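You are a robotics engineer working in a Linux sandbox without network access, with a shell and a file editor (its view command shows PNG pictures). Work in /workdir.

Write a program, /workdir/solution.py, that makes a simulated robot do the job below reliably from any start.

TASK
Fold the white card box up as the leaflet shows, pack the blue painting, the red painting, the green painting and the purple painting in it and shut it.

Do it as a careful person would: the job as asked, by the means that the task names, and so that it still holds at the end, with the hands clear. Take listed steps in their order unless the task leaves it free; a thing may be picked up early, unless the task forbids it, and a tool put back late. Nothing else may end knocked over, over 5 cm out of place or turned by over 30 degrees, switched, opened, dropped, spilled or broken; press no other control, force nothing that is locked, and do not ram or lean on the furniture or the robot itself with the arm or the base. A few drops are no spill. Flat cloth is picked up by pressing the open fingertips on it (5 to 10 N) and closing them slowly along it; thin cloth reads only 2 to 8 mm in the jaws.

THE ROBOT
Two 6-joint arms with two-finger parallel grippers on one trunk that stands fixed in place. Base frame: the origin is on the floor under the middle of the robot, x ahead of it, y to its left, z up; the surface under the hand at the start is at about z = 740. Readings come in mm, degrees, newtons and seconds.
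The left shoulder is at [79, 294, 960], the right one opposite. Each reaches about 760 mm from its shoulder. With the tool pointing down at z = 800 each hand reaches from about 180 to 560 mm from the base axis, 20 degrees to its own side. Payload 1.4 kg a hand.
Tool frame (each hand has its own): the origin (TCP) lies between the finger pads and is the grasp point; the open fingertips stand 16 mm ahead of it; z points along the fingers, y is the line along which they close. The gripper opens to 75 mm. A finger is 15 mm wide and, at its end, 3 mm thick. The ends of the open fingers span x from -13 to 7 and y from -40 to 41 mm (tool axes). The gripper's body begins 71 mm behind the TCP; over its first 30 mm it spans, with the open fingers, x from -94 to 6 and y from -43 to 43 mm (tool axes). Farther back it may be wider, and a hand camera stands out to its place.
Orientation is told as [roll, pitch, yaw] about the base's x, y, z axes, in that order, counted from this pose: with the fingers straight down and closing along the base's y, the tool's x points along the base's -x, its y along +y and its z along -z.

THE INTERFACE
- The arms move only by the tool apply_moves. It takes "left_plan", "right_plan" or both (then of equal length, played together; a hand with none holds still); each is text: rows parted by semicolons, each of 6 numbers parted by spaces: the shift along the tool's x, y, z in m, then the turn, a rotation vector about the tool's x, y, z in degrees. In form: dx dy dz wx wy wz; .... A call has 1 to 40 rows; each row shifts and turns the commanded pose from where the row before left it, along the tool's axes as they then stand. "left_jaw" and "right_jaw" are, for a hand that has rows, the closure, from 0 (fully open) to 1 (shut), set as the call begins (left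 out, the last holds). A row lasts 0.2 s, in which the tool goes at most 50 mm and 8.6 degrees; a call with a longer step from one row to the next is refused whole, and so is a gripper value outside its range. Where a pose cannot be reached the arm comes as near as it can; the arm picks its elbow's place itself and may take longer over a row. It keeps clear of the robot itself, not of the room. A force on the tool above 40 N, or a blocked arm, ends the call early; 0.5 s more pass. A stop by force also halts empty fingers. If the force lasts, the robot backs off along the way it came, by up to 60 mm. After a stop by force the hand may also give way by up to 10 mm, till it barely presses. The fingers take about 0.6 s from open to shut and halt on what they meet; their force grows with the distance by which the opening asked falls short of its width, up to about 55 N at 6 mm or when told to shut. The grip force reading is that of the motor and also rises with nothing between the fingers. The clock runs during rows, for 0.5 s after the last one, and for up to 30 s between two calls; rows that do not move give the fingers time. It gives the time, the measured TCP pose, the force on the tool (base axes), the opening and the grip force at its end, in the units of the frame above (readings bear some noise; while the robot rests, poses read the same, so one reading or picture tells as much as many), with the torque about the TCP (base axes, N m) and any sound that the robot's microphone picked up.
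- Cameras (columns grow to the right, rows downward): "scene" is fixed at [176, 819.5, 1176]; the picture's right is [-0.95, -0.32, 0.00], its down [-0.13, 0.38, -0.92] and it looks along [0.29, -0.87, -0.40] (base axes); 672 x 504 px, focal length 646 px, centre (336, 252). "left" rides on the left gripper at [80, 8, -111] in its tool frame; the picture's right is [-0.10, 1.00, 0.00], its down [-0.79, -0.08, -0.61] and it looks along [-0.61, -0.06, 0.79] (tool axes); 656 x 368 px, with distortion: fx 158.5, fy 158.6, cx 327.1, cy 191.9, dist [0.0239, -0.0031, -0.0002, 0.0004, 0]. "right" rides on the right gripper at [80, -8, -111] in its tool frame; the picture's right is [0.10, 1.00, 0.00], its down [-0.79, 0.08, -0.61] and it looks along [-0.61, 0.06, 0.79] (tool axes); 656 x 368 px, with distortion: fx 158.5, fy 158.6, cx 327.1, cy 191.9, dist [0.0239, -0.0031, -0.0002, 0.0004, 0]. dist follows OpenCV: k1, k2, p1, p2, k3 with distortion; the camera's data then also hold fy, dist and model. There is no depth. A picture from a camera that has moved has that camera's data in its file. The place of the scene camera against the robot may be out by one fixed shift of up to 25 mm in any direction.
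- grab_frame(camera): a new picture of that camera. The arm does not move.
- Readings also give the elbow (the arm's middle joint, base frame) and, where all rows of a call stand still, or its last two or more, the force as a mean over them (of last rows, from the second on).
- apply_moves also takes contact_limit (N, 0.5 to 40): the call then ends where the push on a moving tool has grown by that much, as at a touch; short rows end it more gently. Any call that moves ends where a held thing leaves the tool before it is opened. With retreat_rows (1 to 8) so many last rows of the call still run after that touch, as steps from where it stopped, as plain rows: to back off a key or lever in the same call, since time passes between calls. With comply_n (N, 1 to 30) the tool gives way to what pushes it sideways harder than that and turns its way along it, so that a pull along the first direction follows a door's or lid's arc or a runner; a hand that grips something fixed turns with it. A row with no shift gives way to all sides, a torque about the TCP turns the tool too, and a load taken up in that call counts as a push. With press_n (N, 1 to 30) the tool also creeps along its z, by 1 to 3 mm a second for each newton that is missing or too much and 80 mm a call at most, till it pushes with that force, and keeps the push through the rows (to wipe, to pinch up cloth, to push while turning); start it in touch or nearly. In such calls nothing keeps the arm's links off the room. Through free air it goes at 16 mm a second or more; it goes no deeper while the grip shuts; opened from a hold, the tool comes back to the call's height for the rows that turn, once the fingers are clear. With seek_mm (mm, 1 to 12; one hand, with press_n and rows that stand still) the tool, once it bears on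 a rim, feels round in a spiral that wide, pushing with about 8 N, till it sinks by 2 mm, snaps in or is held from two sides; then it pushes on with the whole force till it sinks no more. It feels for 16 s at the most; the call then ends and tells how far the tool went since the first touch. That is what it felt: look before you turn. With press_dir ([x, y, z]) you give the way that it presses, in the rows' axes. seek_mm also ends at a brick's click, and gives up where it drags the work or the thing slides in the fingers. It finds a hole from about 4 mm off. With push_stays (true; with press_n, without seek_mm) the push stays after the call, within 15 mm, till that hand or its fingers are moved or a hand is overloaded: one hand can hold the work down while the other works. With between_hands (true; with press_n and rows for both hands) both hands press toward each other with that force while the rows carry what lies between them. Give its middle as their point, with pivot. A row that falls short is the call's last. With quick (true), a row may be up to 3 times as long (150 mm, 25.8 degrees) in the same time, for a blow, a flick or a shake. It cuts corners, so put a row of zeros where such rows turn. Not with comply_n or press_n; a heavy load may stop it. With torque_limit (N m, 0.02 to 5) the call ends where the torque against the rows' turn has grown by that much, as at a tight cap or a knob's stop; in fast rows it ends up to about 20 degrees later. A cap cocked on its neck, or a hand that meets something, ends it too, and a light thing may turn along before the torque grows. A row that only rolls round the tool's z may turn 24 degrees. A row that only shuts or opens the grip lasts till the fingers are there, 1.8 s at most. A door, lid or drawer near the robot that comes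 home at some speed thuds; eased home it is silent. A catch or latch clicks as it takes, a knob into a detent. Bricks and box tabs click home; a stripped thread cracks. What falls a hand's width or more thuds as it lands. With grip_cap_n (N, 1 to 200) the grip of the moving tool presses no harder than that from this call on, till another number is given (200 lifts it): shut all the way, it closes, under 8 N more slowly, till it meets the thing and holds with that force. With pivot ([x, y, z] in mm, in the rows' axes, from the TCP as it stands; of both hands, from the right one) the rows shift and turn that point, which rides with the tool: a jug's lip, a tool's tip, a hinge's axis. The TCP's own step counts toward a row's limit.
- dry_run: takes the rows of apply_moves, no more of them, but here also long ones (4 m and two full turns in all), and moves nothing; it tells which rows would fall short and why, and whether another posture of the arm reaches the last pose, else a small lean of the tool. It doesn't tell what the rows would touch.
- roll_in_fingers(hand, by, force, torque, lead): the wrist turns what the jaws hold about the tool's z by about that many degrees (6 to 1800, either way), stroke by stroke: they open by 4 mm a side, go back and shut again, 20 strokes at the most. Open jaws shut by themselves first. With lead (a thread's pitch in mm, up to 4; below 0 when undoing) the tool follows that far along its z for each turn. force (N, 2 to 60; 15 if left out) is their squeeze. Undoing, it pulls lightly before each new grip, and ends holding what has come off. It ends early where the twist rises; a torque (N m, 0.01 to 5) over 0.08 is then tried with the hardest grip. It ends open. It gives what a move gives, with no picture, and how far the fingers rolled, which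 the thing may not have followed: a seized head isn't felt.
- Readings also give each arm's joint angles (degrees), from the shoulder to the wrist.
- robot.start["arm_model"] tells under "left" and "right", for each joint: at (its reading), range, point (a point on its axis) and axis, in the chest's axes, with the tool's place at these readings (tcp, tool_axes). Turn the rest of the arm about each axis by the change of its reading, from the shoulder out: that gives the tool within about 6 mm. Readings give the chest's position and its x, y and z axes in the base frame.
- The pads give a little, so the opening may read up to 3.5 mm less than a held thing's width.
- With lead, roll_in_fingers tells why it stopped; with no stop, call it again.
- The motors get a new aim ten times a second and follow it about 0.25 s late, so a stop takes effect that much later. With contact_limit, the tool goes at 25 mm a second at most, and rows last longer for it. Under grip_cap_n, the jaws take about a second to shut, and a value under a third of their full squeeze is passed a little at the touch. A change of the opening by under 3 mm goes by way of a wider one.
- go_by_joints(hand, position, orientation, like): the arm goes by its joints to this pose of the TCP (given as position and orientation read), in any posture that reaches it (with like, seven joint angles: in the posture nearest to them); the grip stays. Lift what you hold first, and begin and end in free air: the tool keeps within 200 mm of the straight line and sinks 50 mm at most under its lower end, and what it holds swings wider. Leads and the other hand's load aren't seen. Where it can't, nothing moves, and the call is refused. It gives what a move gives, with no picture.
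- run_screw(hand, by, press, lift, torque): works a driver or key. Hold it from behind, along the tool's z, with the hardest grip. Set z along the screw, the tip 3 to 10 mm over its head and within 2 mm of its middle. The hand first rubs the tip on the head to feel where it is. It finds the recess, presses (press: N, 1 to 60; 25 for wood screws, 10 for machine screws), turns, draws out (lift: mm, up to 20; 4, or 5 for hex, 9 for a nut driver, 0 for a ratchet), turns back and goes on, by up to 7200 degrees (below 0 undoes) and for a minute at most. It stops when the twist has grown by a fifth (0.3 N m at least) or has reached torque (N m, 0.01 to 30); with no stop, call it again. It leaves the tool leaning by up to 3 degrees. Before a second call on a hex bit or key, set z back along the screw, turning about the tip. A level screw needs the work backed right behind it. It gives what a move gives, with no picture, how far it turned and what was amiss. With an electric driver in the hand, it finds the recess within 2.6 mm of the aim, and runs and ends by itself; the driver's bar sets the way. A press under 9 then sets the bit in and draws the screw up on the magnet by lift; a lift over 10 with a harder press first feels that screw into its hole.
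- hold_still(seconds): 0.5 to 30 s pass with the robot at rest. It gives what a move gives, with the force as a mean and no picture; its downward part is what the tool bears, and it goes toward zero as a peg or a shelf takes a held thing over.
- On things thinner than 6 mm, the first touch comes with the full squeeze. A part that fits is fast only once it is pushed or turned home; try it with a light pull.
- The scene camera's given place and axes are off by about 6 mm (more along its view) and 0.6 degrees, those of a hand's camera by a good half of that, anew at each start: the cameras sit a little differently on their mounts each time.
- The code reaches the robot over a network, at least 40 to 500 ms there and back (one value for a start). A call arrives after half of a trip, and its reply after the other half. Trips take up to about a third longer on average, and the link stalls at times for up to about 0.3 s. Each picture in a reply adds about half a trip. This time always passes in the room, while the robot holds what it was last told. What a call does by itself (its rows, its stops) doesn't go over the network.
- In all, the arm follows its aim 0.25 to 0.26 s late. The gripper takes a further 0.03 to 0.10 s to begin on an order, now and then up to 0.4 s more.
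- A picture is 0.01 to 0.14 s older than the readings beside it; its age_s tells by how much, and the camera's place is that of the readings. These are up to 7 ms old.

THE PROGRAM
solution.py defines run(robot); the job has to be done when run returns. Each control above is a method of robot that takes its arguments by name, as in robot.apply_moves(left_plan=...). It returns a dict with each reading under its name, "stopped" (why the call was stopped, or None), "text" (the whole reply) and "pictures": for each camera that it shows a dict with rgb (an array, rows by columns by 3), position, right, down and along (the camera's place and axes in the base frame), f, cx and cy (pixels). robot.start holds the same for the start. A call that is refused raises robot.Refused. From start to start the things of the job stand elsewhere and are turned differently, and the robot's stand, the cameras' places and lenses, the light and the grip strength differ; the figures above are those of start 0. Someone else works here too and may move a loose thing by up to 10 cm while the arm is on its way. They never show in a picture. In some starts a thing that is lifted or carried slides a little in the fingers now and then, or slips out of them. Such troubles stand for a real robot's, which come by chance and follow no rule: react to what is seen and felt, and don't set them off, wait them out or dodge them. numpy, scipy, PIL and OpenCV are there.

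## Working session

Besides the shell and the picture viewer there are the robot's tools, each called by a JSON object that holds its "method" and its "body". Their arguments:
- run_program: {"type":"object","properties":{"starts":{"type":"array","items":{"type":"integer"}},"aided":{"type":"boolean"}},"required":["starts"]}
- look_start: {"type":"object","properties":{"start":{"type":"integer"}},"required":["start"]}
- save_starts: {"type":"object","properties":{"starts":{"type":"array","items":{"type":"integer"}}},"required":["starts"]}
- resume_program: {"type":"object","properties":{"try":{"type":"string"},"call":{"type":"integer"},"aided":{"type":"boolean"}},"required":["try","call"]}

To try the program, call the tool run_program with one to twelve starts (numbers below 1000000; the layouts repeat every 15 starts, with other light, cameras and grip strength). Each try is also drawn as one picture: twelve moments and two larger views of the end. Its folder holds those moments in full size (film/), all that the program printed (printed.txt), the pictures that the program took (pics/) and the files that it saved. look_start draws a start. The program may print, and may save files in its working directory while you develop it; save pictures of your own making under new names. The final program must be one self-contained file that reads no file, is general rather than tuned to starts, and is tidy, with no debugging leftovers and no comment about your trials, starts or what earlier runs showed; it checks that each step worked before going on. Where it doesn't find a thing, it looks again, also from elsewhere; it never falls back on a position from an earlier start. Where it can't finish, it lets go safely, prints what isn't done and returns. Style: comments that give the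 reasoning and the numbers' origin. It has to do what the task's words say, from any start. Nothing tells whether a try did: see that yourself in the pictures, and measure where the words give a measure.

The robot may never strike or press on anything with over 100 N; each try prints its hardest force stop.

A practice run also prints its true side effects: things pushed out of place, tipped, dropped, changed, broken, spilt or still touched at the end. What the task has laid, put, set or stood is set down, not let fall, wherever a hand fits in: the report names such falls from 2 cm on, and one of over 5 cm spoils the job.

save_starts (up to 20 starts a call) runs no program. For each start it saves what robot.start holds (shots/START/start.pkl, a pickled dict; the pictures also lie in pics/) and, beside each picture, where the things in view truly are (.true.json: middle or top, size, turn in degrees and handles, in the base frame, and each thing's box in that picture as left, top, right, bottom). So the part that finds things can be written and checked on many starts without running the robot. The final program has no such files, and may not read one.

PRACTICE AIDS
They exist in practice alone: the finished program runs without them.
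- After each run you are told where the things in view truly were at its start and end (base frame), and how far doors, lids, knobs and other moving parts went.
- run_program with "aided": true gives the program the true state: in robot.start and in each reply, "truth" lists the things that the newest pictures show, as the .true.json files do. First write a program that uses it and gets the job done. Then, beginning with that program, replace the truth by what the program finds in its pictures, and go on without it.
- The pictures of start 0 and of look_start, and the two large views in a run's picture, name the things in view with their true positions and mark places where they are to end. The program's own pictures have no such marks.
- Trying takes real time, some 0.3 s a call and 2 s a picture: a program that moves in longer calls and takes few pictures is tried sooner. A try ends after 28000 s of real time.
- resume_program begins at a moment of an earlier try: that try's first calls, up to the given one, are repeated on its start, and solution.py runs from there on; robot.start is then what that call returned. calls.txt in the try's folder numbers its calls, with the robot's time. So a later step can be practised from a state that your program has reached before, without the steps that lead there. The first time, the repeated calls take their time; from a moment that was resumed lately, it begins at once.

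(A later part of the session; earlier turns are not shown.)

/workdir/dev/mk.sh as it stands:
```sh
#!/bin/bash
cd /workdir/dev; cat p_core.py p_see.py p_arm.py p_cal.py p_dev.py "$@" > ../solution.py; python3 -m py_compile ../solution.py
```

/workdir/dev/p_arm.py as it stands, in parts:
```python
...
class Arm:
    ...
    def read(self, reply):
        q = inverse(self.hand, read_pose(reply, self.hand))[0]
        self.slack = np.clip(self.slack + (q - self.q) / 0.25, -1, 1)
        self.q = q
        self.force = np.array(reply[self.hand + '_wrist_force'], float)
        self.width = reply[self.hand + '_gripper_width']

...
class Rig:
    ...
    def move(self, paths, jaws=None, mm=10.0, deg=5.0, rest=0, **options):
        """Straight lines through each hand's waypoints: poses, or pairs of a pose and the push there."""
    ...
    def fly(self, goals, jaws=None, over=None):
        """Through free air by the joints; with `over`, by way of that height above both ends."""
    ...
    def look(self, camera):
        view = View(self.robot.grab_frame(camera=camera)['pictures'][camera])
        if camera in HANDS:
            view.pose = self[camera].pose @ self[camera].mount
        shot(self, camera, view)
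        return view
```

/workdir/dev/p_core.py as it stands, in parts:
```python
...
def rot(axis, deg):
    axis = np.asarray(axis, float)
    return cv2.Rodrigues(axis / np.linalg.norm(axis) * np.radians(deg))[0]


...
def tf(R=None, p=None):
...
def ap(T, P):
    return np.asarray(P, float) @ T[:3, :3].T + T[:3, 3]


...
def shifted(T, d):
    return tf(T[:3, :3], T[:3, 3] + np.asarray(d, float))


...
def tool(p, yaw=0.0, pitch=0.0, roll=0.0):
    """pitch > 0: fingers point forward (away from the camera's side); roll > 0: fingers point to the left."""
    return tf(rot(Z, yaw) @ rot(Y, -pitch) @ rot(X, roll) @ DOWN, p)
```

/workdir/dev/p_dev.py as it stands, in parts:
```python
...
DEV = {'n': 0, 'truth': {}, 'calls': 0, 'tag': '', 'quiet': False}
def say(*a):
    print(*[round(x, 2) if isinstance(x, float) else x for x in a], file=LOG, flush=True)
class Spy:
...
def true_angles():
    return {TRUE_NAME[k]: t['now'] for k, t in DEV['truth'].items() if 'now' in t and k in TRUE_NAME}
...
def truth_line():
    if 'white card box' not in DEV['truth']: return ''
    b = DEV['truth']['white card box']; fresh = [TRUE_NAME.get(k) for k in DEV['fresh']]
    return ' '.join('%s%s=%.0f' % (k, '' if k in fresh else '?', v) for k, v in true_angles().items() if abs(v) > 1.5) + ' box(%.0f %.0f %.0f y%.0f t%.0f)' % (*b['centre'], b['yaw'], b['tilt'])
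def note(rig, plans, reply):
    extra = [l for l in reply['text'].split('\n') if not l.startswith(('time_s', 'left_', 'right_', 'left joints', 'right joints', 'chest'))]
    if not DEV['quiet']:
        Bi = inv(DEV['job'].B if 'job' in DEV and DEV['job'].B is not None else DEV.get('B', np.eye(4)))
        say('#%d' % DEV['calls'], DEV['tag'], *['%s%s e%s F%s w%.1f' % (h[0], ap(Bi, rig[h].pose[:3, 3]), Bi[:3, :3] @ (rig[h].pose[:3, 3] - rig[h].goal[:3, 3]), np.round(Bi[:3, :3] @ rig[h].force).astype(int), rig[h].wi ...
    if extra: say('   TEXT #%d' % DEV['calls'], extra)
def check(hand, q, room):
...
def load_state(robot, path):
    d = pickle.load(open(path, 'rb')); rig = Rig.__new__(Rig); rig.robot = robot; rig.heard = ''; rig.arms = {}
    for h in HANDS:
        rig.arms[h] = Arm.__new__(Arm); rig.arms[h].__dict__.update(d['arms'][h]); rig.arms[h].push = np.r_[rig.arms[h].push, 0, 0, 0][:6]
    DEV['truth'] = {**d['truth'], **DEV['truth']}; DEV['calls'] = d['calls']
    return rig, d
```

```bash
cd /workdir; cut -c1-150 runs/009_start13/log.txt
```

```text
#32 pinch r[113.3  -0.5  24.8] e[-0.7 -1.7 -2.1] F[1 0 0] w57.1  box(405 -11 741 y-105 t0)
#33 pinch r[111.8  -0.5   7.5] e[-0.8 -0.4  0. ] F[ 0 -1  0] w57.1  box(405 -11 741 y-105 t0)
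#34 pinch r[115.4  -1.4   1.3] e[ 2.9 -1.3 -0.1] F[ 0 -1 20] w57.1  box(405 -11 741 y-105 t0)
#35 look scene  box(405 -11 741 y-105 t0)
#36 pinch r[115.3  -4.6   3.7] e[ 5.7 -4.3  2.4] F[1 0 1] w46.4  box(406 -10 741 y-105 t0)
   TEXT #36 ['stops so far: 1, the hardest at 40 N', 'stopped in row 7 (right hand): the force on the tool passed its limit at 40 N (the readings are 
#37 pinch r[116.2  -4.6   1.8] e[ 6.5 -4.9  0.2] F[ 1 -1 18] w46.4  box(406 -10 742 y-105 t0)
   TEXT #37 ['stops so far: 1, the hardest at 40 N']
     th 0 grip 0.1 torque [0.41, -0.24, 0.02]
#38 pinch r[116.1  -4.4   3.8] e[ 6.7 -4.5  0.5] F[ 1 -2 15] w46.4  box(406 -10 741 y-105 t0)
   TEXT #38 ['stops so far: 1, the hardest at 40 N']
     th 5 grip 0.0 torque [0.35, -0.2, 0.05]
#39 pinch r[115.5  -2.8   5.4] e[ 6.4 -2.7  0.1] F[ 2 -2 15] w46.1  box(406 -10 741 y-105 t0)
   TEXT #39 ['stops so far: 1, the hardest at 40 N']
     th 10 grip 0.1 torque [0.37, -0.11, 0.01]
#40 pinch r[114.7  -2.6   7.3] e[ 5.9 -2.5  0.2] F[ 1  0 16] w46.1  box(406 -10 741 y-105 t0)
   TEXT #40 ['stops so far: 1, the hardest at 40 N']
     th 15 grip 0.0 torque [0.4, -0.09, 0.03]
#41 pinch r[114.   -2.5   9. ] e[ 5.8 -2.5  0.1] F[ 1 -2 14] w46.1  box(406 -10 741 y-105 t0)
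   TEXT #41 ['stops so far: 1, the hardest at 40 N']
     th 20 grip 0.1 torque [0.31, -0.05, -0.01]
#42 pinch r[112.1  -2.6  12.3] e[ 5.3 -2.5 -0. ] F[ 1 -3 14] w45.8  box(406 -10 741 y-105 t0)
   TEXT #42 ['stops so far: 1, the hardest at 40 N']
     th 30 grip 0.1 torque [0.25, -0.07, 0.03]
#43 pinch r[109.6  -2.4  15. ] e[ 4.8 -2.4 -0.5] F[ 4 -2 12] w45.8  box(406 -10 741 y-105 t0)
   TEXT #43 ['stops so far: 1, the hardest at 40 N']
     th 40 grip 0.1 torque [0.15, -0.05, 0.04]
   REACH right [ 34.8  72.4  47.2  90.  110.   53.5] -1.97
#44 pinch r[97.4  8.4 18.3] e[-4.8  8.5  0.1] F[ 1 -2  2] w43.5  box(425 9 741 y-104 t0)
   TEXT #44 ['stops so far: 2, the hardest at 40 N', 'stopped in row 4 (right hand): the force on the tool passed its limit at 40 N (the readings are 
     th 50 grip 0.1 torque [-0.01, 0.03, -0.01]
   REACH right [ 36.   77.9  36.6  96.2 112.9  53.2] -8.24
#45 pinch r[97.4  9.3 18.6] e[-22.5  24.3  -3.2] F[ 2 -1  1] w44.1  box(425 9 741 y-104 t0)
   TEXT #45 ['right hand out of reach, approached as far as the arm can: row 1 (row 1: joint 4 at its end (1 is at the shoulder); short by 46.0 mm and
     th 60 grip 0.0 torque [-0.01, 0.07, 0.04]
   REACH right [ 36.   78.5  35.3  96.9 113.3  53.4] -8.92
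#46 pinch r[97.5  9.3 18.6] e[-41.7  40.1  -9.1] F[ 1 -1  2] w44.1  box(425 9 741 y-104 t0)
   TEXT #46 ['right hand out of reach, approached as far as the arm can: row 1 (row 1: joint 4 at its end (1 is at the shoulder); short by 23.0 mm and
     th 70 grip 0.0 torque [0.02, 0.07, 0.02]
#47 look scene  box(425 9 741 y-104 t0)
#48 look right  box(425 9 741 y-104 t0)
   REACH right [ 35.5  73.6  43.9  90.4 112.3  51.8] -2.43
#49 pinch r[106.4   8.7  27.5] e[ 9.3 -0.1  9. ] F[2 1 3] w74.8  box(425 9 741 y-104 t0)
   TEXT #49 ['right hand out of reach, approached as far as the arm can: row 1 (row 1: joint 4 at its end (1 is at the shoulder); short by 17.0 mm and
   REACH right [ 35.3  72.6  42.8  94.6 113.7  51.6] -6.63
#50 pinch r[106.4   8.6  27.5] e[ -0.    0.1 -59.7] F[ 2 -1  3] w74.8  box(425 9 741 y-104 t0)
   TEXT #50 ['right hand out of reach, approached as far as the arm can: row 1 (row 1: joint 4 at its end (1 is at the shoulder); short by 17.0 mm and
#51 pinch r[322.6 -26.6 137.7] e[-14.1  -5.7 -22.3] F[0 2 1] w75.1  box(426 11 742 y-104 t0)
   TEXT #51 ['stops so far: 2, the hardest at 40 N']
#52 look scene  box(426 11 742 y-104 t0)
#53 pinch l[-106.2    2.2   25. ] e[-0.2  2.  -1.9] F[0 1 1] w75.1  box(426 11 742 y-104 t0)
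   TEXT #53 ['stops so far: 2, the hardest at 40 N']
#54 pinch l[-104.3    0.6    6.5] e[ 0.2  0.8 -1. ] F[0 3 2] w75.1  box(426 11 742 y-104 t0)
   TEXT #54 ['stops so far: 2, the hardest at 40 N']
#55 pinch l[-107.8   -0.3    0.2] e[-3.3 -0.1 -1.3] F[ 2  0 22] w74.8  box(426 11 741 y-104 t0)
   TEXT #55 ['stops so far: 2, the hardest at 40 N']
#56 look scene  box(426 11 741 y-104 t0)
#57 pinch l[-107.7    0.     0.4] e[-6.3  0.3 -1. ] F[ 1  2 21] w72.2  box(426 11 741 y-104 t0)
   TEXT #57 ['stops so far: 2, the hardest at 40 N']
#58 pinch l[-107.5    0.2    0.6] e[-6.2  0.4 -0.9] F[ 0 -1 18] w71.9  box(426 11 741 y-104 t0)
   TEXT #58 ['stops so far: 2, the hardest at 40 N']
     th 0 grip 6.5 torque [-0.1, 0.08, -0.01]
#59 pinch l[-100.    -0.1    1.1] e[ 1.  -0.1 -2.2] F[ 1 -1 16] w52.5  box(426 12 741 y-104 t0)
   TEXT #59 ['stops so far: 2, the hardest at 40 N']
     th 5 grip 2.8 torque [-0.28, 0.05, 0.05]
#60 pinch l[-94.4  -0.1   2. ] e[ 6.7  0.1 -3.2] F[ 2  0 13] w32.5  box(426 15 741 y-104 t0)
   TEXT #60 ['stops so far: 2, the hardest at 40 N']
     th 10 grip 1.2 torque [-0.27, 0.14, -0.03]
#61 pinch l[-89.7  -0.2   2.2] e[11.  -0.1 -4.9] F[ 3  0 14] w15.7  box(426 18 741 y-105 t0)
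   TEXT #61 ['stops so far: 2, the hardest at 40 N']
     th 15 grip 1.2 torque [-0.17, 0.14, 0.02]
#62 pinch l[-86.   -0.1   1.4] e[14.2  0.  -7.5] F[ 3  0 14] w0.0  box(426 22 741 y-106 t0)
   TEXT #62 ['stops so far: 2, the hardest at 40 N']
     th 20 grip 32.2 torque [-0.04, 0.06, 0.02]
#63 pinch l[-85.5   0.1   1.6] e[ 13.3   0.1 -10.7] F[ 2 -1 12] w0.0  box(426 22 741 y-106 t0)
   TEXT #63 ['stops so far: 2, the hardest at 40 N']
     th 30 grip 31.9 torque [-0.03, 0.05, 0.0]
#64 pinch l[-84.7   0.5   1.8] e[ 12.    0.6 -13.7] F[ 2  0 12] w0.0  box(426 22 741 y-106 t0)
   TEXT #64 ['stops so far: 2, the hardest at 40 N']
     th 40 grip 31.8 torque [0.03, 0.03, 0.01]
#65 pinch l[-83.6   0.9   2.1] e[ 10.5   0.9 -16.2] F[ 6  4 13] w0.0  box(426 22 741 y-106 t0)
   TEXT #65 ['stops so far: 2, the hardest at 40 N']
     th 50 grip 31.5 torque [0.07, 0.05, 0.03]
#66 pinch l[-82.3   1.7   1.4] e[  8.8   1.7 -19.1] F[-3 -6 12] w0.0  box(426 22 741 y-106 t0)
   TEXT #66 ['stops so far: 2, the hardest at 40 N']
     th 60 grip 32.2 torque [-0.08, -0.14, -0.02]
   REACH left [ 43.   84.3  22.1  92.3 123.6  37.5] -6.53
#67 pinch l[-76.7  25.4   6.9] e[ 16.   34.  -15.3] F[ 1 -1  2] w0.0  box(425 21 741 y-105 t0)
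   TEXT #67 ['stops so far: 3, the hardest at 46 N', 'stopped in row 2 (left hand): the force on the tool passed its limit at 46 N (the readings are f
     th 70 grip 0.2 torque [0.01, -0.08, -0.06]
#68 look scene  box(425 20 741 y-105 t0)
#69 look left  box(425 20 742 y-105 t0)
   REACH left [ 43.4  82.2  26.6  81.5 123.7  33.4] -2.1
#70 pinch l[-81.3  27.1  27. ] e[-5.5  1.9 20.3] F[-2  0  6] w74.5  box(426 8 741 y-104 t0)
   TEXT #70 ['stops so far: 3, the hardest at 46 N']
   REACH left [ 43.3  81.4  26.   82.9 123.7  33.3] -2.69
#71 pinch l[-68.1  34.1  28.4] e[  7.5  10.5 -37.7] F[-3 -4  0] w75.1  box(426 6 742 y-103 t0)
   TEXT #71 ['stops so far: 3, the hardest at 46 N']
#72 pinch l[-295.4 -197.8  155.5] e[  6.8 -12.9  -4.7] F[0 0 0] w75.1  box(426 6 742 y-103 t0)
   TEXT #72 ['stops so far: 3, the hardest at 46 N']
#73 look scene  box(426 6 742 y-103 t0)
```

```bash
cd /workdir/dev; python3 - <<'EOF'
s=open('p_dev.py').read()
s=s.replace("if not l.startswith(('time_s',","if not l.startswith(('stops so far', 'time_s',")
s=s.replace("'%s%s=%.0f' % (k,","'%s%s=%.1f' % (k,").replace("if abs(v) > 1.5)","if abs(v) > 0.9)")
s=s.replace("say('   TEXT #%d' % DEV['calls'], extra)","say('   TEXT #%d' % DEV['calls'], str(extra)[:200])")
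open('p_dev.py','w').write(s)
EOF
cat > e7.py <<'EOF'

def run(robot):
    robot=Spy(robot); rig,d=load_state(robot,'/workdir/runs/007_start13/state_cal.pkl'); B=d['B']; DEV['B']=B
    W=B@tf(rot(Z,90))
    def at(p,yaw=0,pitch=0,roll=0,off=(0,0,0)):
        T=tf(W[:3,:3]@tool(p,yaw,pitch,roll)[:3,:3],ap(B,p)); return T@tf(None,-np.array(off,float))
    L,R='left','right'
    DEV['tag']='hold'
    bx=B[:3,0]
    rig.fly({L:at([-40,0,25],-80,15),R:at([150,0,25],0,0,5,(0,-20,0))},{L:40,R:40},over=830)
    rig.move({L:at([-40,0,10],-80,15)},mm=5); 
    H=at([-40,0,4.5],-80,15)
    rig.move({L:(H,-4*Z)},mm=3)
    rig.move({L:(H,-15*Z)},mm=3,rest=1); rig.look('scene')
    S=lambda x,z:at([x,0,z],0,0,8,(0,-20,0))
    for N,top in [(6,45),(4,100)]:
        DEV['tag']='N%d'%N
        rig.move({R:[S(142,20),S(142,6)]},mm=8)
        rig.move({R:(S(142,1),-3*Z)},mm=3,rest=1)
        rig.move({R:(S(134,1),-3*Z-1.5*bx)},mm=3,rest=1)
        rig.move({R:(S(134,1),-3*Z-N*bx),L:(H,-15*Z+N*bx/2)},mm=3,rest=1)
        for th in [0,3,6,10,15,20,25,30,35,40,45,52,60,70,80,90,100]:
            if th>top: break
            c,s=np.cos(np.radians(th)),np.sin(np.radians(th))
            Fc=min(th/4,2.0)
            rig.move({R:(S(91.5+42.5*c+1.5*s,1+43*s+1.5-1.5*c),-N*(c*bx+s*Z)+Fc*(c*Z-s*bx))},mm=3,rest=1)
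            if th>10 and true_angles()['sideR']<th/2: break
        rig.look('scene'); rig.look(R)
        T=rig[R].pose
        rig.move({R:shifted(T,15*bx)},mm=3,rest=1)
        rig.move({R:S(160,50)},mm=8,rest=1); robot.hold_still(seconds=5); rig.look('scene')
EOF
./mk.sh e7.py
```

```text
(no output)
```

{"method": "resume_program", "body": {"try": "007_start13", "call": 31, "aided": true}}

```text
start 13: the program ran to its end; ended at 111 s after 36 calls; force stops 0; side effects: art box is still touched; picture: runs/010_start13/film.png
truly, at the start (base frame, mm): white card box middle [405.0, -11.0, 741.0], turned -105.0 degrees; blue painting middle [413.0, 195.0, 748.0], turned -118.0 degrees; white card box inside top [407.0, -11.0, 743.0], turned -105.0 degrees; red painting middle [397.0, -276.0, 748.0], turned 41.0 degrees; green painting middle [638.0, 208.0, 748.0], turned 61.0 degrees; purple painting middle [588.0, -276.0, 748.0], turned 140.0 degrees; white card box left front ear middle [345.0, 122.0, 741.0], turned to -0.0 degrees (shut 90.0, open 0.0); white card box wall top middle [294.0, 19.0, 741.0], turned to -0.0 degrees (shut 90.0, open 0.0); white card box inner wall middle [270.0, 25.0, 741.0], turned to 0.0 degrees (shut 90.0, open 0.0); white card box front wall middle [318.0, 12.0, 741.0], turned to -0.0 degrees (shut 90.0, open 0.0); white card box left side middle [435.0, 98.0, 741.0], turned to 0.0 degrees (shut 90.0, open 0.0); white card box right front ear middle [287.0, -96.0, 741.0], turned to -0.0 degrees (shut 90.0, open 0.0); white card box right side middle [376.0, -120.0, 741.0], turned to 0.0 degrees (shut 90.0, open 0.0); white card box left back ear middle [522.0, 75.0, 741.0], turned to 0.0 degrees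 (shut 90.0, open 0.0); white card box right back ear middle [463.0, -143.0, 741.0], turned to 0.0 degrees (shut 90.0, open 0.0); white card box back wall middle [493.0, -34.0, 741.0], turned to -0.0 degrees (shut 90.0, open 0.0)
truly, at the end (base frame, mm): white card box middle [406.0, -11.0, 741.0], turned -105.0 degrees; blue painting middle [413.0, 195.0, 748.0], turned -118.0 degrees; white card box inside top [407.0, -11.0, 743.0], turned -105.0 degrees; red painting middle [397.0, -276.0, 748.0], turned 41.0 degrees; green painting middle [638.0, 208.0, 748.0], turned 61.0 degrees; purple painting middle [588.0, -276.0, 748.0], turned 140.0 degrees; white card box right side middle [376.0, -120.0, 742.0], turned to 0.4 degrees (shut 90.0, open 0.0); white card box left side middle [435.0, 98.0, 741.0], turned to 0.1 degrees (shut 90.0, open 0.0); white card box front wall middle [318.0, 12.0, 742.0], turned to 0.0 degrees (shut 90.0, open 0.0); white card box back wall middle [493.0, -34.0, 741.0], turned to 0.1 degrees (shut 90.0, open 0.0); white card box left front ear middle [345.0, 122.0, 742.0], turned to 0.0 degrees (shut 90.0, open 0.0); white card box right front ear middle [287.0, -96.0, 742.0], turned to -0.0 degrees (shut 90.0, open 0.0); white card box right back ear middle [464.0, -143.0, 742.0], turned to 0.1 degrees (shut 90.0, open 0.0); white card box left back ear middle [522.0, 75.0, 742.0], turned to 0.1 degrees (shut 90.0, open 0.0); white card box wall top middle [294.0, 19.0, 742.0], turned to -0.0 degrees (shut 90.0, open 0.0); white card box inner wall middle [270.0, 25.0, 742.0], turned to -0.0 degrees (shut 90.0, open 0.0)
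truly, parts that move: white card box left front ear turns from 90 (shut) to 0 (open) degrees: -0 at the start, -0 to -0 on the way, 0 at the end; white card box wall top turns from 90 (shut) to 0 (open) degrees: -0 at the start, -0 to -0 on the way, -0 at the end; white card box inner wall turns from 90 (shut) to 0 (open) degrees: 0 at the start, 0 to 0 on the way, -0 at the end; white card box front wall turns from 90 (shut) to 0 (open) degrees: -0 at the start, -0 to -0 on the way, 0 at the end; white card box left side turns from 90 (shut) to 0 (open) degrees: 0 at the start, 0 to 0.1 on the way, 0.1 at the end; white card box right front ear turns from 90 (shut) to 0 (open) degrees: -0 at the start, -0 to -0 on the way, -0 at the end; white card box right side turns from 90 (shut) to 0 (open) degrees: 0 at the start, 0 to 7.5 on the way, 0.4 at the end; white card box left back ear turns from 90 (shut) to 0 (open) degrees: 0 at the start, 0 to 0.1 on the way, 0.1 at the end
```

```bash
cd /workdir; cut -c1-170 runs/010_start13/log.txt
```

```text
#32 hold l[-40.7  -0.9  24.8] e[ 0.8 -1.5 -0.6] F[ 0 -1  0] w40.0 r[131.4   1.1  26.9] e[-0.2  0.  -0.1] F[ 0 -1  1] w40.0  box(405 -11 741 y-105 t0)
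#33 hold l[-39.6  -1.2  10.9] e[ 0.5 -1.1  0.9] F[0 0 0] w40.0  box(405 -11 741 y-105 t0)
#34 hold l[-39.9  -4.    5. ] e[ 0.1 -3.9  0.6] F[-1 -2  6] w40.0  box(405 -11 741 y-105 t0)
#35 hold l[-40.6  -5.    2.8] e[-0.5 -4.9 -1.7] F[ 1  1 16] w40.0  box(405 -11 741 y-105 t0)
#36 look scene  box(405 -11 741 y-105 t0)
#37 N6 r[123.4   0.3   7.9] e[ 1.2  0.5 -0.8] F[1 0 1] w40.0  box(405 -11 741 y-105 t0)
#38 N6 r[124.3   0.    4.3] e[2.  0.2 0.5] F[ 0 -1  7] w40.0  box(405 -11 741 y-105 t0)
#39 N6 r[120.9  -0.7   3.8] e[ 6.7 -0.5  0.2] F[ 4 -1  4] w40.3  box(405 -11 741 y-105 t0)
#40 N6 r[112.4   0.6   4.9] e[-1.9  0.7  1.1] F[6 0 4] w40.6 l[-38.7  -5.2   2.8] e[ 1.4 -5.1 -1.7] F[-2 -1 16] w40.0  box(405 -11 741 y-105 t0)
#41 N6 r[112.1   0.5   5. ] e[-2.1  0.6  1.2] F[7 0 2] w40.6  box(405 -11 741 y-105 t0)
#42 N6 r[111.9   0.7   5.3] e[-2.5  1.  -0.4] F[ 7  0 -1] w40.6  box(405 -11 741 y-105 t0)
#43 N6 r[111.5   0.6   7.2] e[-2.8  0.7 -1.1] F[ 6  0 -2] w40.6 sideR=3.0 box(405 -11 741 y-105 t0)
#44 N6 r[111.5   0.6   9. ] e[-2.4  0.7 -2.2] F[ 6 -1 -2] w40.6 sideR=5.4 box(405 -11 741 y-105 t0)
#45 N6 r[111.2   0.7  10.5] e[-2.   0.9 -4.4] F[ 7 -1 -3] w40.6 sideR=7.5 box(405 -11 741 y-105 t0)
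#46 N6 r[75.2 13.  30.7] e[-37.1  13.2  12.1] F[-1  2  0] w40.0  box(405 -11 741 y-105 t0)
#47 look scene  box(405 -11 741 y-105 t0)
#48 look right  box(405 -11 741 y-105 t0)
#49 N6 r[87.8 11.5 30. ] e[-1.3 -0.3 -0.8] F[-1  1 -1] w40.0  box(406 -11 741 y-105 t0)
#50 N6 r[140.7  -1.2  51.3] e[ 0.8 -1.1 -1.5] F[-1  1 -1] w40.0  box(406 -11 741 y-105 t0)
#52 look scene  box(406 -11 741 y-105 t0)
#53 N4 r[123.8   1.1   7.4] e[ 0.3  0.2 -1.7] F[-1 -1  1] w40.0  box(406 -11 741 y-105 t0)
#54 N4 r[125.4   0.1   4. ] e[3.2 0.2 0.2] F[1 1 7] w40.0  box(406 -11 741 y-105 t0)
#55 N4 r[123.7  -0.1   3.7] e[9.4 0.1 0. ] F[ 3 -1  5] w40.3  box(406 -11 741 y-105 t0)
#56 N4 r[113.3   0.9   4.3] e[-1.   1.   0.6] F[ 5 -1  4] w40.3 l[-38.9  -5.1   2.8] e[ 1.2 -5.  -1.7] F[ 0  0 18] w40.0  box(406 -11 741 y-105 t0)
#57 N4 r[112.9   0.9   4.6] e[-1.4  1.1  0.9] F[ 5 -1  1] w40.3  box(406 -11 741 y-105 t0)
#58 N4 r[112.7   1.3   5.3] e[-1.7  1.6 -0.4] F[ 3 -1  0] w40.3  box(406 -11 741 y-105 t0)
#59 N4 r[112.4   1.1   7.7] e[-1.8  1.2 -0.5] F[ 3  0 -3] w40.3 sideR=4.4 box(406 -11 741 y-105 t0)
#60 N4 r[112.3   1.    9.4] e[-1.6  1.1 -1.9] F[ 4  0 -3] w40.3 sideR=6.5 box(406 -11 741 y-105 t0)
#61 N4 r[86.2  9.6 25.1] e[-27.    9.8  10.2] F[-1  1  0] w40.0  box(406 -11 741 y-105 t0)
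#62 look scene  box(406 -11 741 y-105 t0)
#63 look right  box(406 -11 741 y-105 t0)
#64 N4 r[98.9  7.2 24.5] e[-1.3 -1.3 -0.7] F[-2  1 -1] w40.0  box(406 -11 741 y-105 t0)
#65 N4 r[139.8  -1.6  52.1] e[-0.1 -1.5 -0.7] F[0 1 1] w40.0  box(406 -11 741 y-105 t0)
#67 look scene  box(406 -11 741 y-105 t0)
```

```bash
cd /workdir/dev
cat > e8.py <<'EOF'

def run(robot):
    robot=Spy(robot); rig,d=load_state(robot,'/workdir/runs/007_start13/state_cal.pkl'); B=d['B']; DEV['B']=B
    W=B@tf(rot(Z,90))
    def at(p,yaw=0,pitch=0,roll=0,off=(0,0,0)):
        T=tf(W[:3,:3]@tool(p,yaw,pitch,roll)[:3,:3],ap(B,p)); return T@tf(None,-np.array(off,float))
    L,R='left','right'
    DEV['tag']='hold'
    bx,by=B[:3,0],B[:3,1]
    rig.fly({L:at([-60,0,25],-80,15),R:at([150,0,25],0,0,5,(0,-20,0))},{L:40,R:40},over=830)
    rig.move({L:at([-60,0,10],-80,15)},mm=5); 
    H=at([-60,0,4.5],-80,15)
    rig.move({L:(H,-4*Z)},mm=3)
    rig.move({L:(H,-24*Z)},mm=3,rest=1); rig.look('scene')
    S=lambda x,z:at([x,0,z],0,0,6,(0,-20,0))
    for N,top in [(12,60)]:
        DEV['tag']='N%d'%N
        rig.move({R:[S(141,20),S(141,6)]},mm=8)
        rig.move({R:(S(141,1),-2*Z)},mm=3,rest=1)
        rig.move({R:(S(134,1),-3*Z-3*bx)},mm=3,rest=1)
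        rig.move({R:(S(133,1),-3*Z-N*bx),L:(H,-24*Z+N*bx/2)},mm=3,rest=1)
        for th in [0,3,6,9,12,15,18,21,25,30,35,40,45,52,60,70,80,90,100]:
            if th>top: break
            c,s=np.cos(np.radians(th)),np.sin(np.radians(th))
            Fc=min(th/3,4.0)
            rig.move({R:(S(91.5+41*c+1.5*s,1+43*s+1.5-1.5*c),-N*(c*bx+s*Z)+Fc*(c*Z-s*bx))},mm=3,rest=1)
            if th>10 and true_angles()['sideR']<th/3: break
        rig.look('scene')
        T=rig[R].pose
        rig.move({R:shifted(T,15*bx+10*Z)},mm=3,rest=1)
        rig.move({R:S(160,50)},mm=8,rest=1); robot.hold_still(seconds=5); rig.look('scene')
    DEV['tag']='ear'
    S=lambda y,z:at([113,y,z],-90,0,6,(0,-20,0))
    S=lambda y,z:at([113,y,z],90,0,-6,(0,20,0))
    N=5
    rig.fly({R:S(-128,30)},over=830); rig.move({R:S(-128,6)},mm=8)
    rig.move({R:(S(-128,1),-2*Z)},mm=3,rest=1)
    rig.move({R:(S(-121,1),-3*Z+3*by)},mm=3,rest=1)
    rig.move({R:(S(-121,1),-3*Z+N*by),L:(H,-24*Z-N*by/2)},mm=3,rest=1)
    for th in [0,4,8,12,16,20,25,30,35,40,45]:
        c,s=np.cos(np.radians(th)),np.sin(np.radians(th))
        Fc=min(th/10,1.0)
        rig.move({R:(S(-65.7-55*c-1.5*s,1+56*s+1.5-1.5*c),N*(c*by-s*Z)+Fc*(c*Z+s*by))},mm=3,rest=1)
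    rig.look('scene')
    T=rig[R].pose
    rig.move({R:shifted(T,-15*by+5*Z)},mm=3,rest=1)
    rig.move({R:S(-150,70)},mm=8,rest=1); robot.hold_still(seconds=5); rig.look('scene')
EOF
./mk.sh e8.py
```

```text
(no output)
```

{"method": "resume_program", "body": {"try": "007_start13", "call": 31, "aided": true}}

```text
start 13: the program ran to its end; ended at 133 s after 47 calls; force stops 0; side effects: art box is still touched; picture: runs/011_start13/film.png
truly, at the start (base frame, mm): white card box middle [405.0, -11.0, 741.0], turned -105.0 degrees; blue painting middle [413.0, 195.0, 748.0], turned -118.0 degrees; white card box inside top [407.0, -11.0, 743.0], turned -105.0 degrees; red painting middle [397.0, -276.0, 748.0], turned 41.0 degrees; green painting middle [638.0, 208.0, 748.0], turned 61.0 degrees; purple painting middle [588.0, -276.0, 748.0], turned 140.0 degrees; white card box left front ear middle [345.0, 122.0, 741.0], turned to -0.0 degrees (shut 90.0, open 0.0); white card box wall top middle [294.0, 19.0, 741.0], turned to -0.0 degrees (shut 90.0, open 0.0); white card box inner wall middle [270.0, 25.0, 741.0], turned to 0.0 degrees (shut 90.0, open 0.0); white card box front wall middle [318.0, 12.0, 741.0], turned to -0.0 degrees (shut 90.0, open 0.0); white card box left side middle [435.0, 98.0, 741.0], turned to 0.0 degrees (shut 90.0, open 0.0); white card box right front ear middle [287.0, -96.0, 741.0], turned to -0.0 degrees (shut 90.0, open 0.0); white card box right side middle [376.0, -120.0, 741.0], turned to 0.0 degrees (shut 90.0, open 0.0); white card box left back ear middle [522.0, 75.0, 741.0], turned to 0.0 degrees (shut 90.0, open 0.0); white card box right back ear middle [463.0, -143.0, 741.0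], turned to 0.0 degrees (shut 90.0, open 0.0); white card box back wall middle [493.0, -34.0, 741.0], turned to -0.0 degrees (shut 90.0, open 0.0)
truly, at the end (base frame, mm): white card box middle [406.0, -11.0, 741.0], turned -105.0 degrees; blue painting middle [413.0, 195.0, 748.0], turned -118.0 degrees; white card box inside top [408.0, -11.0, 743.0], turned -105.0 degrees; red painting middle [397.0, -276.0, 748.0], turned 41.0 degrees; green painting middle [638.0, 208.0, 748.0], turned 61.0 degrees; purple painting middle [588.0, -276.0, 748.0], turned 140.0 degrees; white card box left side middle [435.0, 99.0, 742.0], turned to 0.2 degrees (shut 90.0, open 0.0); white card box right front ear middle [290.0, -97.0, 753.0], turned to 21.8 degrees (shut 90.0, open 0.0); white card box left front ear middle [345.0, 122.0, 742.0], turned to 0.0 degrees (shut 90.0, open 0.0); white card box left back ear middle [522.0, 76.0, 742.0], turned to 0.1 degrees (shut 90.0, open 0.0); white card box front wall middle [318.0, 12.0, 742.0], turned to 0.0 degrees (shut 90.0, open 0.0); white card box back wall middle [494.0, -34.0, 741.0], turned to 0.1 degrees (shut 90.0, open 0.0); white card box wall top middle [294.0, 18.0, 742.0], turned to -0.0 degrees (shut 90.0, open 0.0); white card box inner wall middle [271.0, 24.0, 742.0], turned to -0.0 degrees (shut 90.0, open 0.0); white card box right side middle [378.0, -121.0, 742.0], turned to 2.5 degrees (shut 90.0, open 0.0); white card box left lid wing middle [605.0, 44.0, 742.0], turned to 0.0 degrees (shut 90.0, open 0.0)
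truly, parts that move: white card box left front ear turns from 90 (shut) to 0 (open) degrees: -0 at the start, -0 to -0 on the way, 0 at the end; white card box wall top turns from 90 (shut) to 0 (open) degrees: -0 at the start, -0 to -0 on the way, -0 at the end; white card box inner wall turns from 90 (shut) to 0 (open) degrees: 0 at the start, 0 to 0 on the way, -0 at the end; white card box front wall turns from 90 (shut) to 0 (open) degrees: -0 at the start, -0 to -0 on the way, 0 at the end; white card box left side turns from 90 (shut) to 0 (open) degrees: 0 at the start, 0 to 0.2 on the way, 0.2 at the end; white card box right front ear turns from 90 (shut) to 0 (open) degrees: -0 at the start, -0.1 to 48.3 on the way, 21.8 at the end; white card box right side turns from 90 (shut) to 0 (open) degrees: 0 at the start, 0 to 16.8 on the way, 2.5 at the end; white card box left back ear turns from 90 (shut) to 0 (open) degrees: 0 at the start, 0 to 0.1 on the way, 0.1 at the end
```

```bash
cd /workdir; cut -c1-170 $(ls -d runs/* | tail -1)/log.txt
```

```text
#32 hold l[-60.1  -1.1  24.7] e[ 1.4 -1.6 -0.7] F[0 0 1] w40.0 r[132.1   1.   26.9] e[ 0.5  0.  -0.2] F[ 0 -1  0] w40.0  box(405 -11 741 y-105 t0)
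#33 hold l[-59.6  -1.4   9.4] e[ 0.4 -1.3 -0.6] F[ 0 -1  1] w40.0  box(405 -11 741 y-105 t0)
#34 hold l[-59.9  -3.7   5. ] e[ 0.1 -3.6  0.6] F[-1 -2  6] w40.0  box(405 -11 741 y-105 t0)
#35 hold l[-62.5  -7.9  -0.2] e[-2.4 -7.8 -4.6] F[ 1  0 23] w40.0  box(405 -11 741 y-105 t0)
#36 look scene  box(405 -11 741 y-105 t0)
#37 N12 r[121.8   0.    7.7] e[ 0.6  0.1 -0.4] F[-1 -1  0] w40.0  box(405 -11 741 y-105 t0)
#38 N12 r[122.3  -0.8   3.7] e[ 1.1 -0.7  0.6] F[0 0 5] w40.0  box(405 -11 741 y-105 t0)
#39 N12 r[113.   -0.3   3.5] e[-1.2 -0.1  0.6] F[ 3 -1  3] w40.3  box(405 -11 741 y-105 t0)
#40 N12 r[109.6  -0.7   4.1] e[-3.5 -0.6  1.1] F[11  0  5] w40.9 l[-57.6  -5.8   1.4] e[ 2.4 -5.7 -3.1] F[-5 -2 24] w40.0  box(405 -11 741 y-105 t0)
#41 N12 r[109.3  -0.7   4.3] e[-3.4 -0.5  1.3] F[13 -1  1] w41.2  box(405 -11 741 y-105 t0)
#42 N12 r[108.9  -0.4   4.9] e[-3.9 -0.1 -0.1] F[12  0 -1] w41.2  box(405 -11 741 y-105 t0)
#43 N12 r[108.8  -0.5   5.5] e[-3.8 -0.4 -2.1] F[11  0 -2] w41.2  box(405 -11 741 y-105 t0)
#44 N12 r[108.8  -0.5   7.6] e[-3.6 -0.4 -2.2] F[11  0 -3] w41.2 sideR=4.3 box(406 -11 741 y-105 t0)
#45 N12 r[108.5  -0.4  10.5] e[-3.6 -0.3 -1.6] F[11 -1 -2] w41.2 sideR=8.0 box(406 -11 741 y-105 t0)
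#46 N12 r[108.4  -0.5  10.8] e[-3.3 -0.4 -3.5] F[11  0 -2] w41.2 sideR=8.4 box(406 -11 741 y-105 t0)
#47 N12 r[108.3  -0.5  10.9] e[-2.9 -0.4 -5.6] F[11  1 -2] w41.2 sideR=8.5 box(406 -11 741 y-105 t0)
#48 N12 r[107.9  -0.7  13.6] e[-2.6 -0.6 -5. ] F[12 -1 -2] w41.2 sideR=12.1 box(406 -11 741 y-105 t0)
#49 N12 r[107.5  -0.8  15.4] e[-2.  -0.7 -5.9] F[12  0 -2] w41.2 sideR=15.0 box(406 -11 741 y-105 t0)
#50 N12 r[106.9  -0.8  16.8] e[-1.  -0.7 -8. ] F[12 -1 -2] w41.2 sideR=16.7 box(406 -10 741 y-105 t0)
#51 N12 r[106.7  -0.9  17.2] e[  0.6  -0.8 -10.8] F[11  0 -2] w40.9 sideR=16.8 box(406 -10 741 y-105 t0)
#52 N12 r[38.9 15.2 44. ] e[-65.2  15.3  13. ] F[0 1 0] w40.0 sideR=1.8 box(406 -10 741 y-105 t0)
#53 look scene sideR=1.8 box(406 -10 741 y-105 t0)
#54 N12 r[50.8 12.8 53.1] e[-3.2 -2.4 -0.9] F[-1  2  0] w40.0 sideR=1.8 box(406 -11 741 y-105 t0)
#55 N12 r[138.9  -0.5  52.5] e[0.3 0.6 0.4] F[-1  1 -1] w40.0 sideR=1.8 box(406 -11 741 y-105 t0)
#57 look scene sideR=1.8 box(406 -11 741 y-105 t0)
#58 ear r[ 114.9 -108.6   31.9] e[ 1.1 -1.5 -0.5] F[0 0 1] w40.0 sideR=1.8 box(406 -11 741 y-105 t0)
#59 ear r[ 114.  -108.4    7.5] e[ 0.9 -0.3 -0.6] F[0 0 0] w40.0 sideR=1.8 box(406 -11 741 y-105 t0)
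#60 ear r[ 114.3 -108.7    3.4] e[ 1.2 -0.5  0.4] F[0 0 5] w40.0 sideR=1.8 box(406 -11 741 y-105 t0)
#61 ear r[113.5 -99.5   3.4] e[1.  2.8 0.4] F[ 1 -3  4] w40.3 sideR=1.8 box(406 -11 741 y-105 t0)
#62 ear r[112.8 -98.7   3.5] e[-0.3  2.4  0.5] F[ 1 -5  5] w40.3 l[-60.  -10.   -0.6] e[ 0.1 -9.9 -5. ] F[ 0  2 24] w40.0 sideR=1.9 box(406 -11 741 y-105 t0)
#63 ear r[112.8 -98.4   3.8] e[-0.3  2.5  0.7] F[ 1 -6  1] w40.3 sideR=2.0 box(406 -11 741 y-105 t0)
#64 ear r[112.9 -98.2   8.2] e[-0.4  2.7  1.5] F[ 1 -4  0] w40.3 earR=4.4 sideR=2.0 box(406 -11 741 y-105 t0)
#65 ear r[112.7 -97.6  11.7] e[-0.4  2.9  0.8] F[ 0 -4 -1] w40.3 earR=8.1 sideR=2.0 box(406 -11 741 y-105 t0)
#66 ear r[112.9 -97.6  15.3] e[-0.3  2.4  0.6] F[ 1 -6 -1] w40.3 earR=11.8 sideR=2.1 box(406 -11 741 y-105 t0)
#67 ear r[112.9 -96.5  18.2] e[-0.2  2.6 -0.3] F[ 2 -4  0] w40.3 earR=14.9 sideR=2.1 box(406 -11 741 y-105 t0)
#68 ear r[112.6 -95.3  22.3] e[-0.6  2.7  0. ] F[ 0 -3  0] w40.3 earR=19.4 sideR=2.1 box(406 -11 741 y-105 t0)
#69 ear r[112.7 -93.5  27. ] e[-0.4  2.8  0.1] F[ 1 -5  1] w40.3 earR=24.6 sideR=2.1 box(406 -11 741 y-105 t0)
#70 ear r[112.8 -91.6  30.8] e[-0.4  2.6 -0.5] F[ 1 -4  0] w40.3 earR=29.0 sideR=2.1 box(406 -11 741 y-105 t0)
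#71 ear r[111.7 -85.4  36.8] e[-1.4  6.3  1.3] F[ 2 -4  1] w40.3 earR=40.6 sideR=2.1 box(406 -11 741 y-105 t0)
#72 ear r[111.5 -82.1  40.6] e[-1.7  6.9  1.2] F[ 0 -3  1] w40.3 earR=45.7 sideR=2.2 box(406 -11 741 y-105 t0)
#73 ear r[111.3 -80.4  42.4] e[-1.8  5.4 -0.7] F[ 2 -2  0] w40.3 earR=48.3 sideR=2.2 box(406 -11 741 y-105 t0)
#74 look scene earR=48.3 sideR=2.2 box(406 -11 741 y-105 t0)
#75 ear r[110.5 -90.9  47.2] e[-1.6  3.6 -0.3] F[-1  0  0] w40.0 earR=21.8 sideR=2.5 box(406 -11 741 y-105 t0)
#76 ear r[ 112.4 -129.    72.3] e[-0.6  0.8  0.2] F[0 1 0] w40.0 earR=21.8 sideR=2.5 box(406 -11 741 y-105 t0)
#78 look scene earR=21.8 sideR=2.5 box(406 -11 741 y-105 t0)
```

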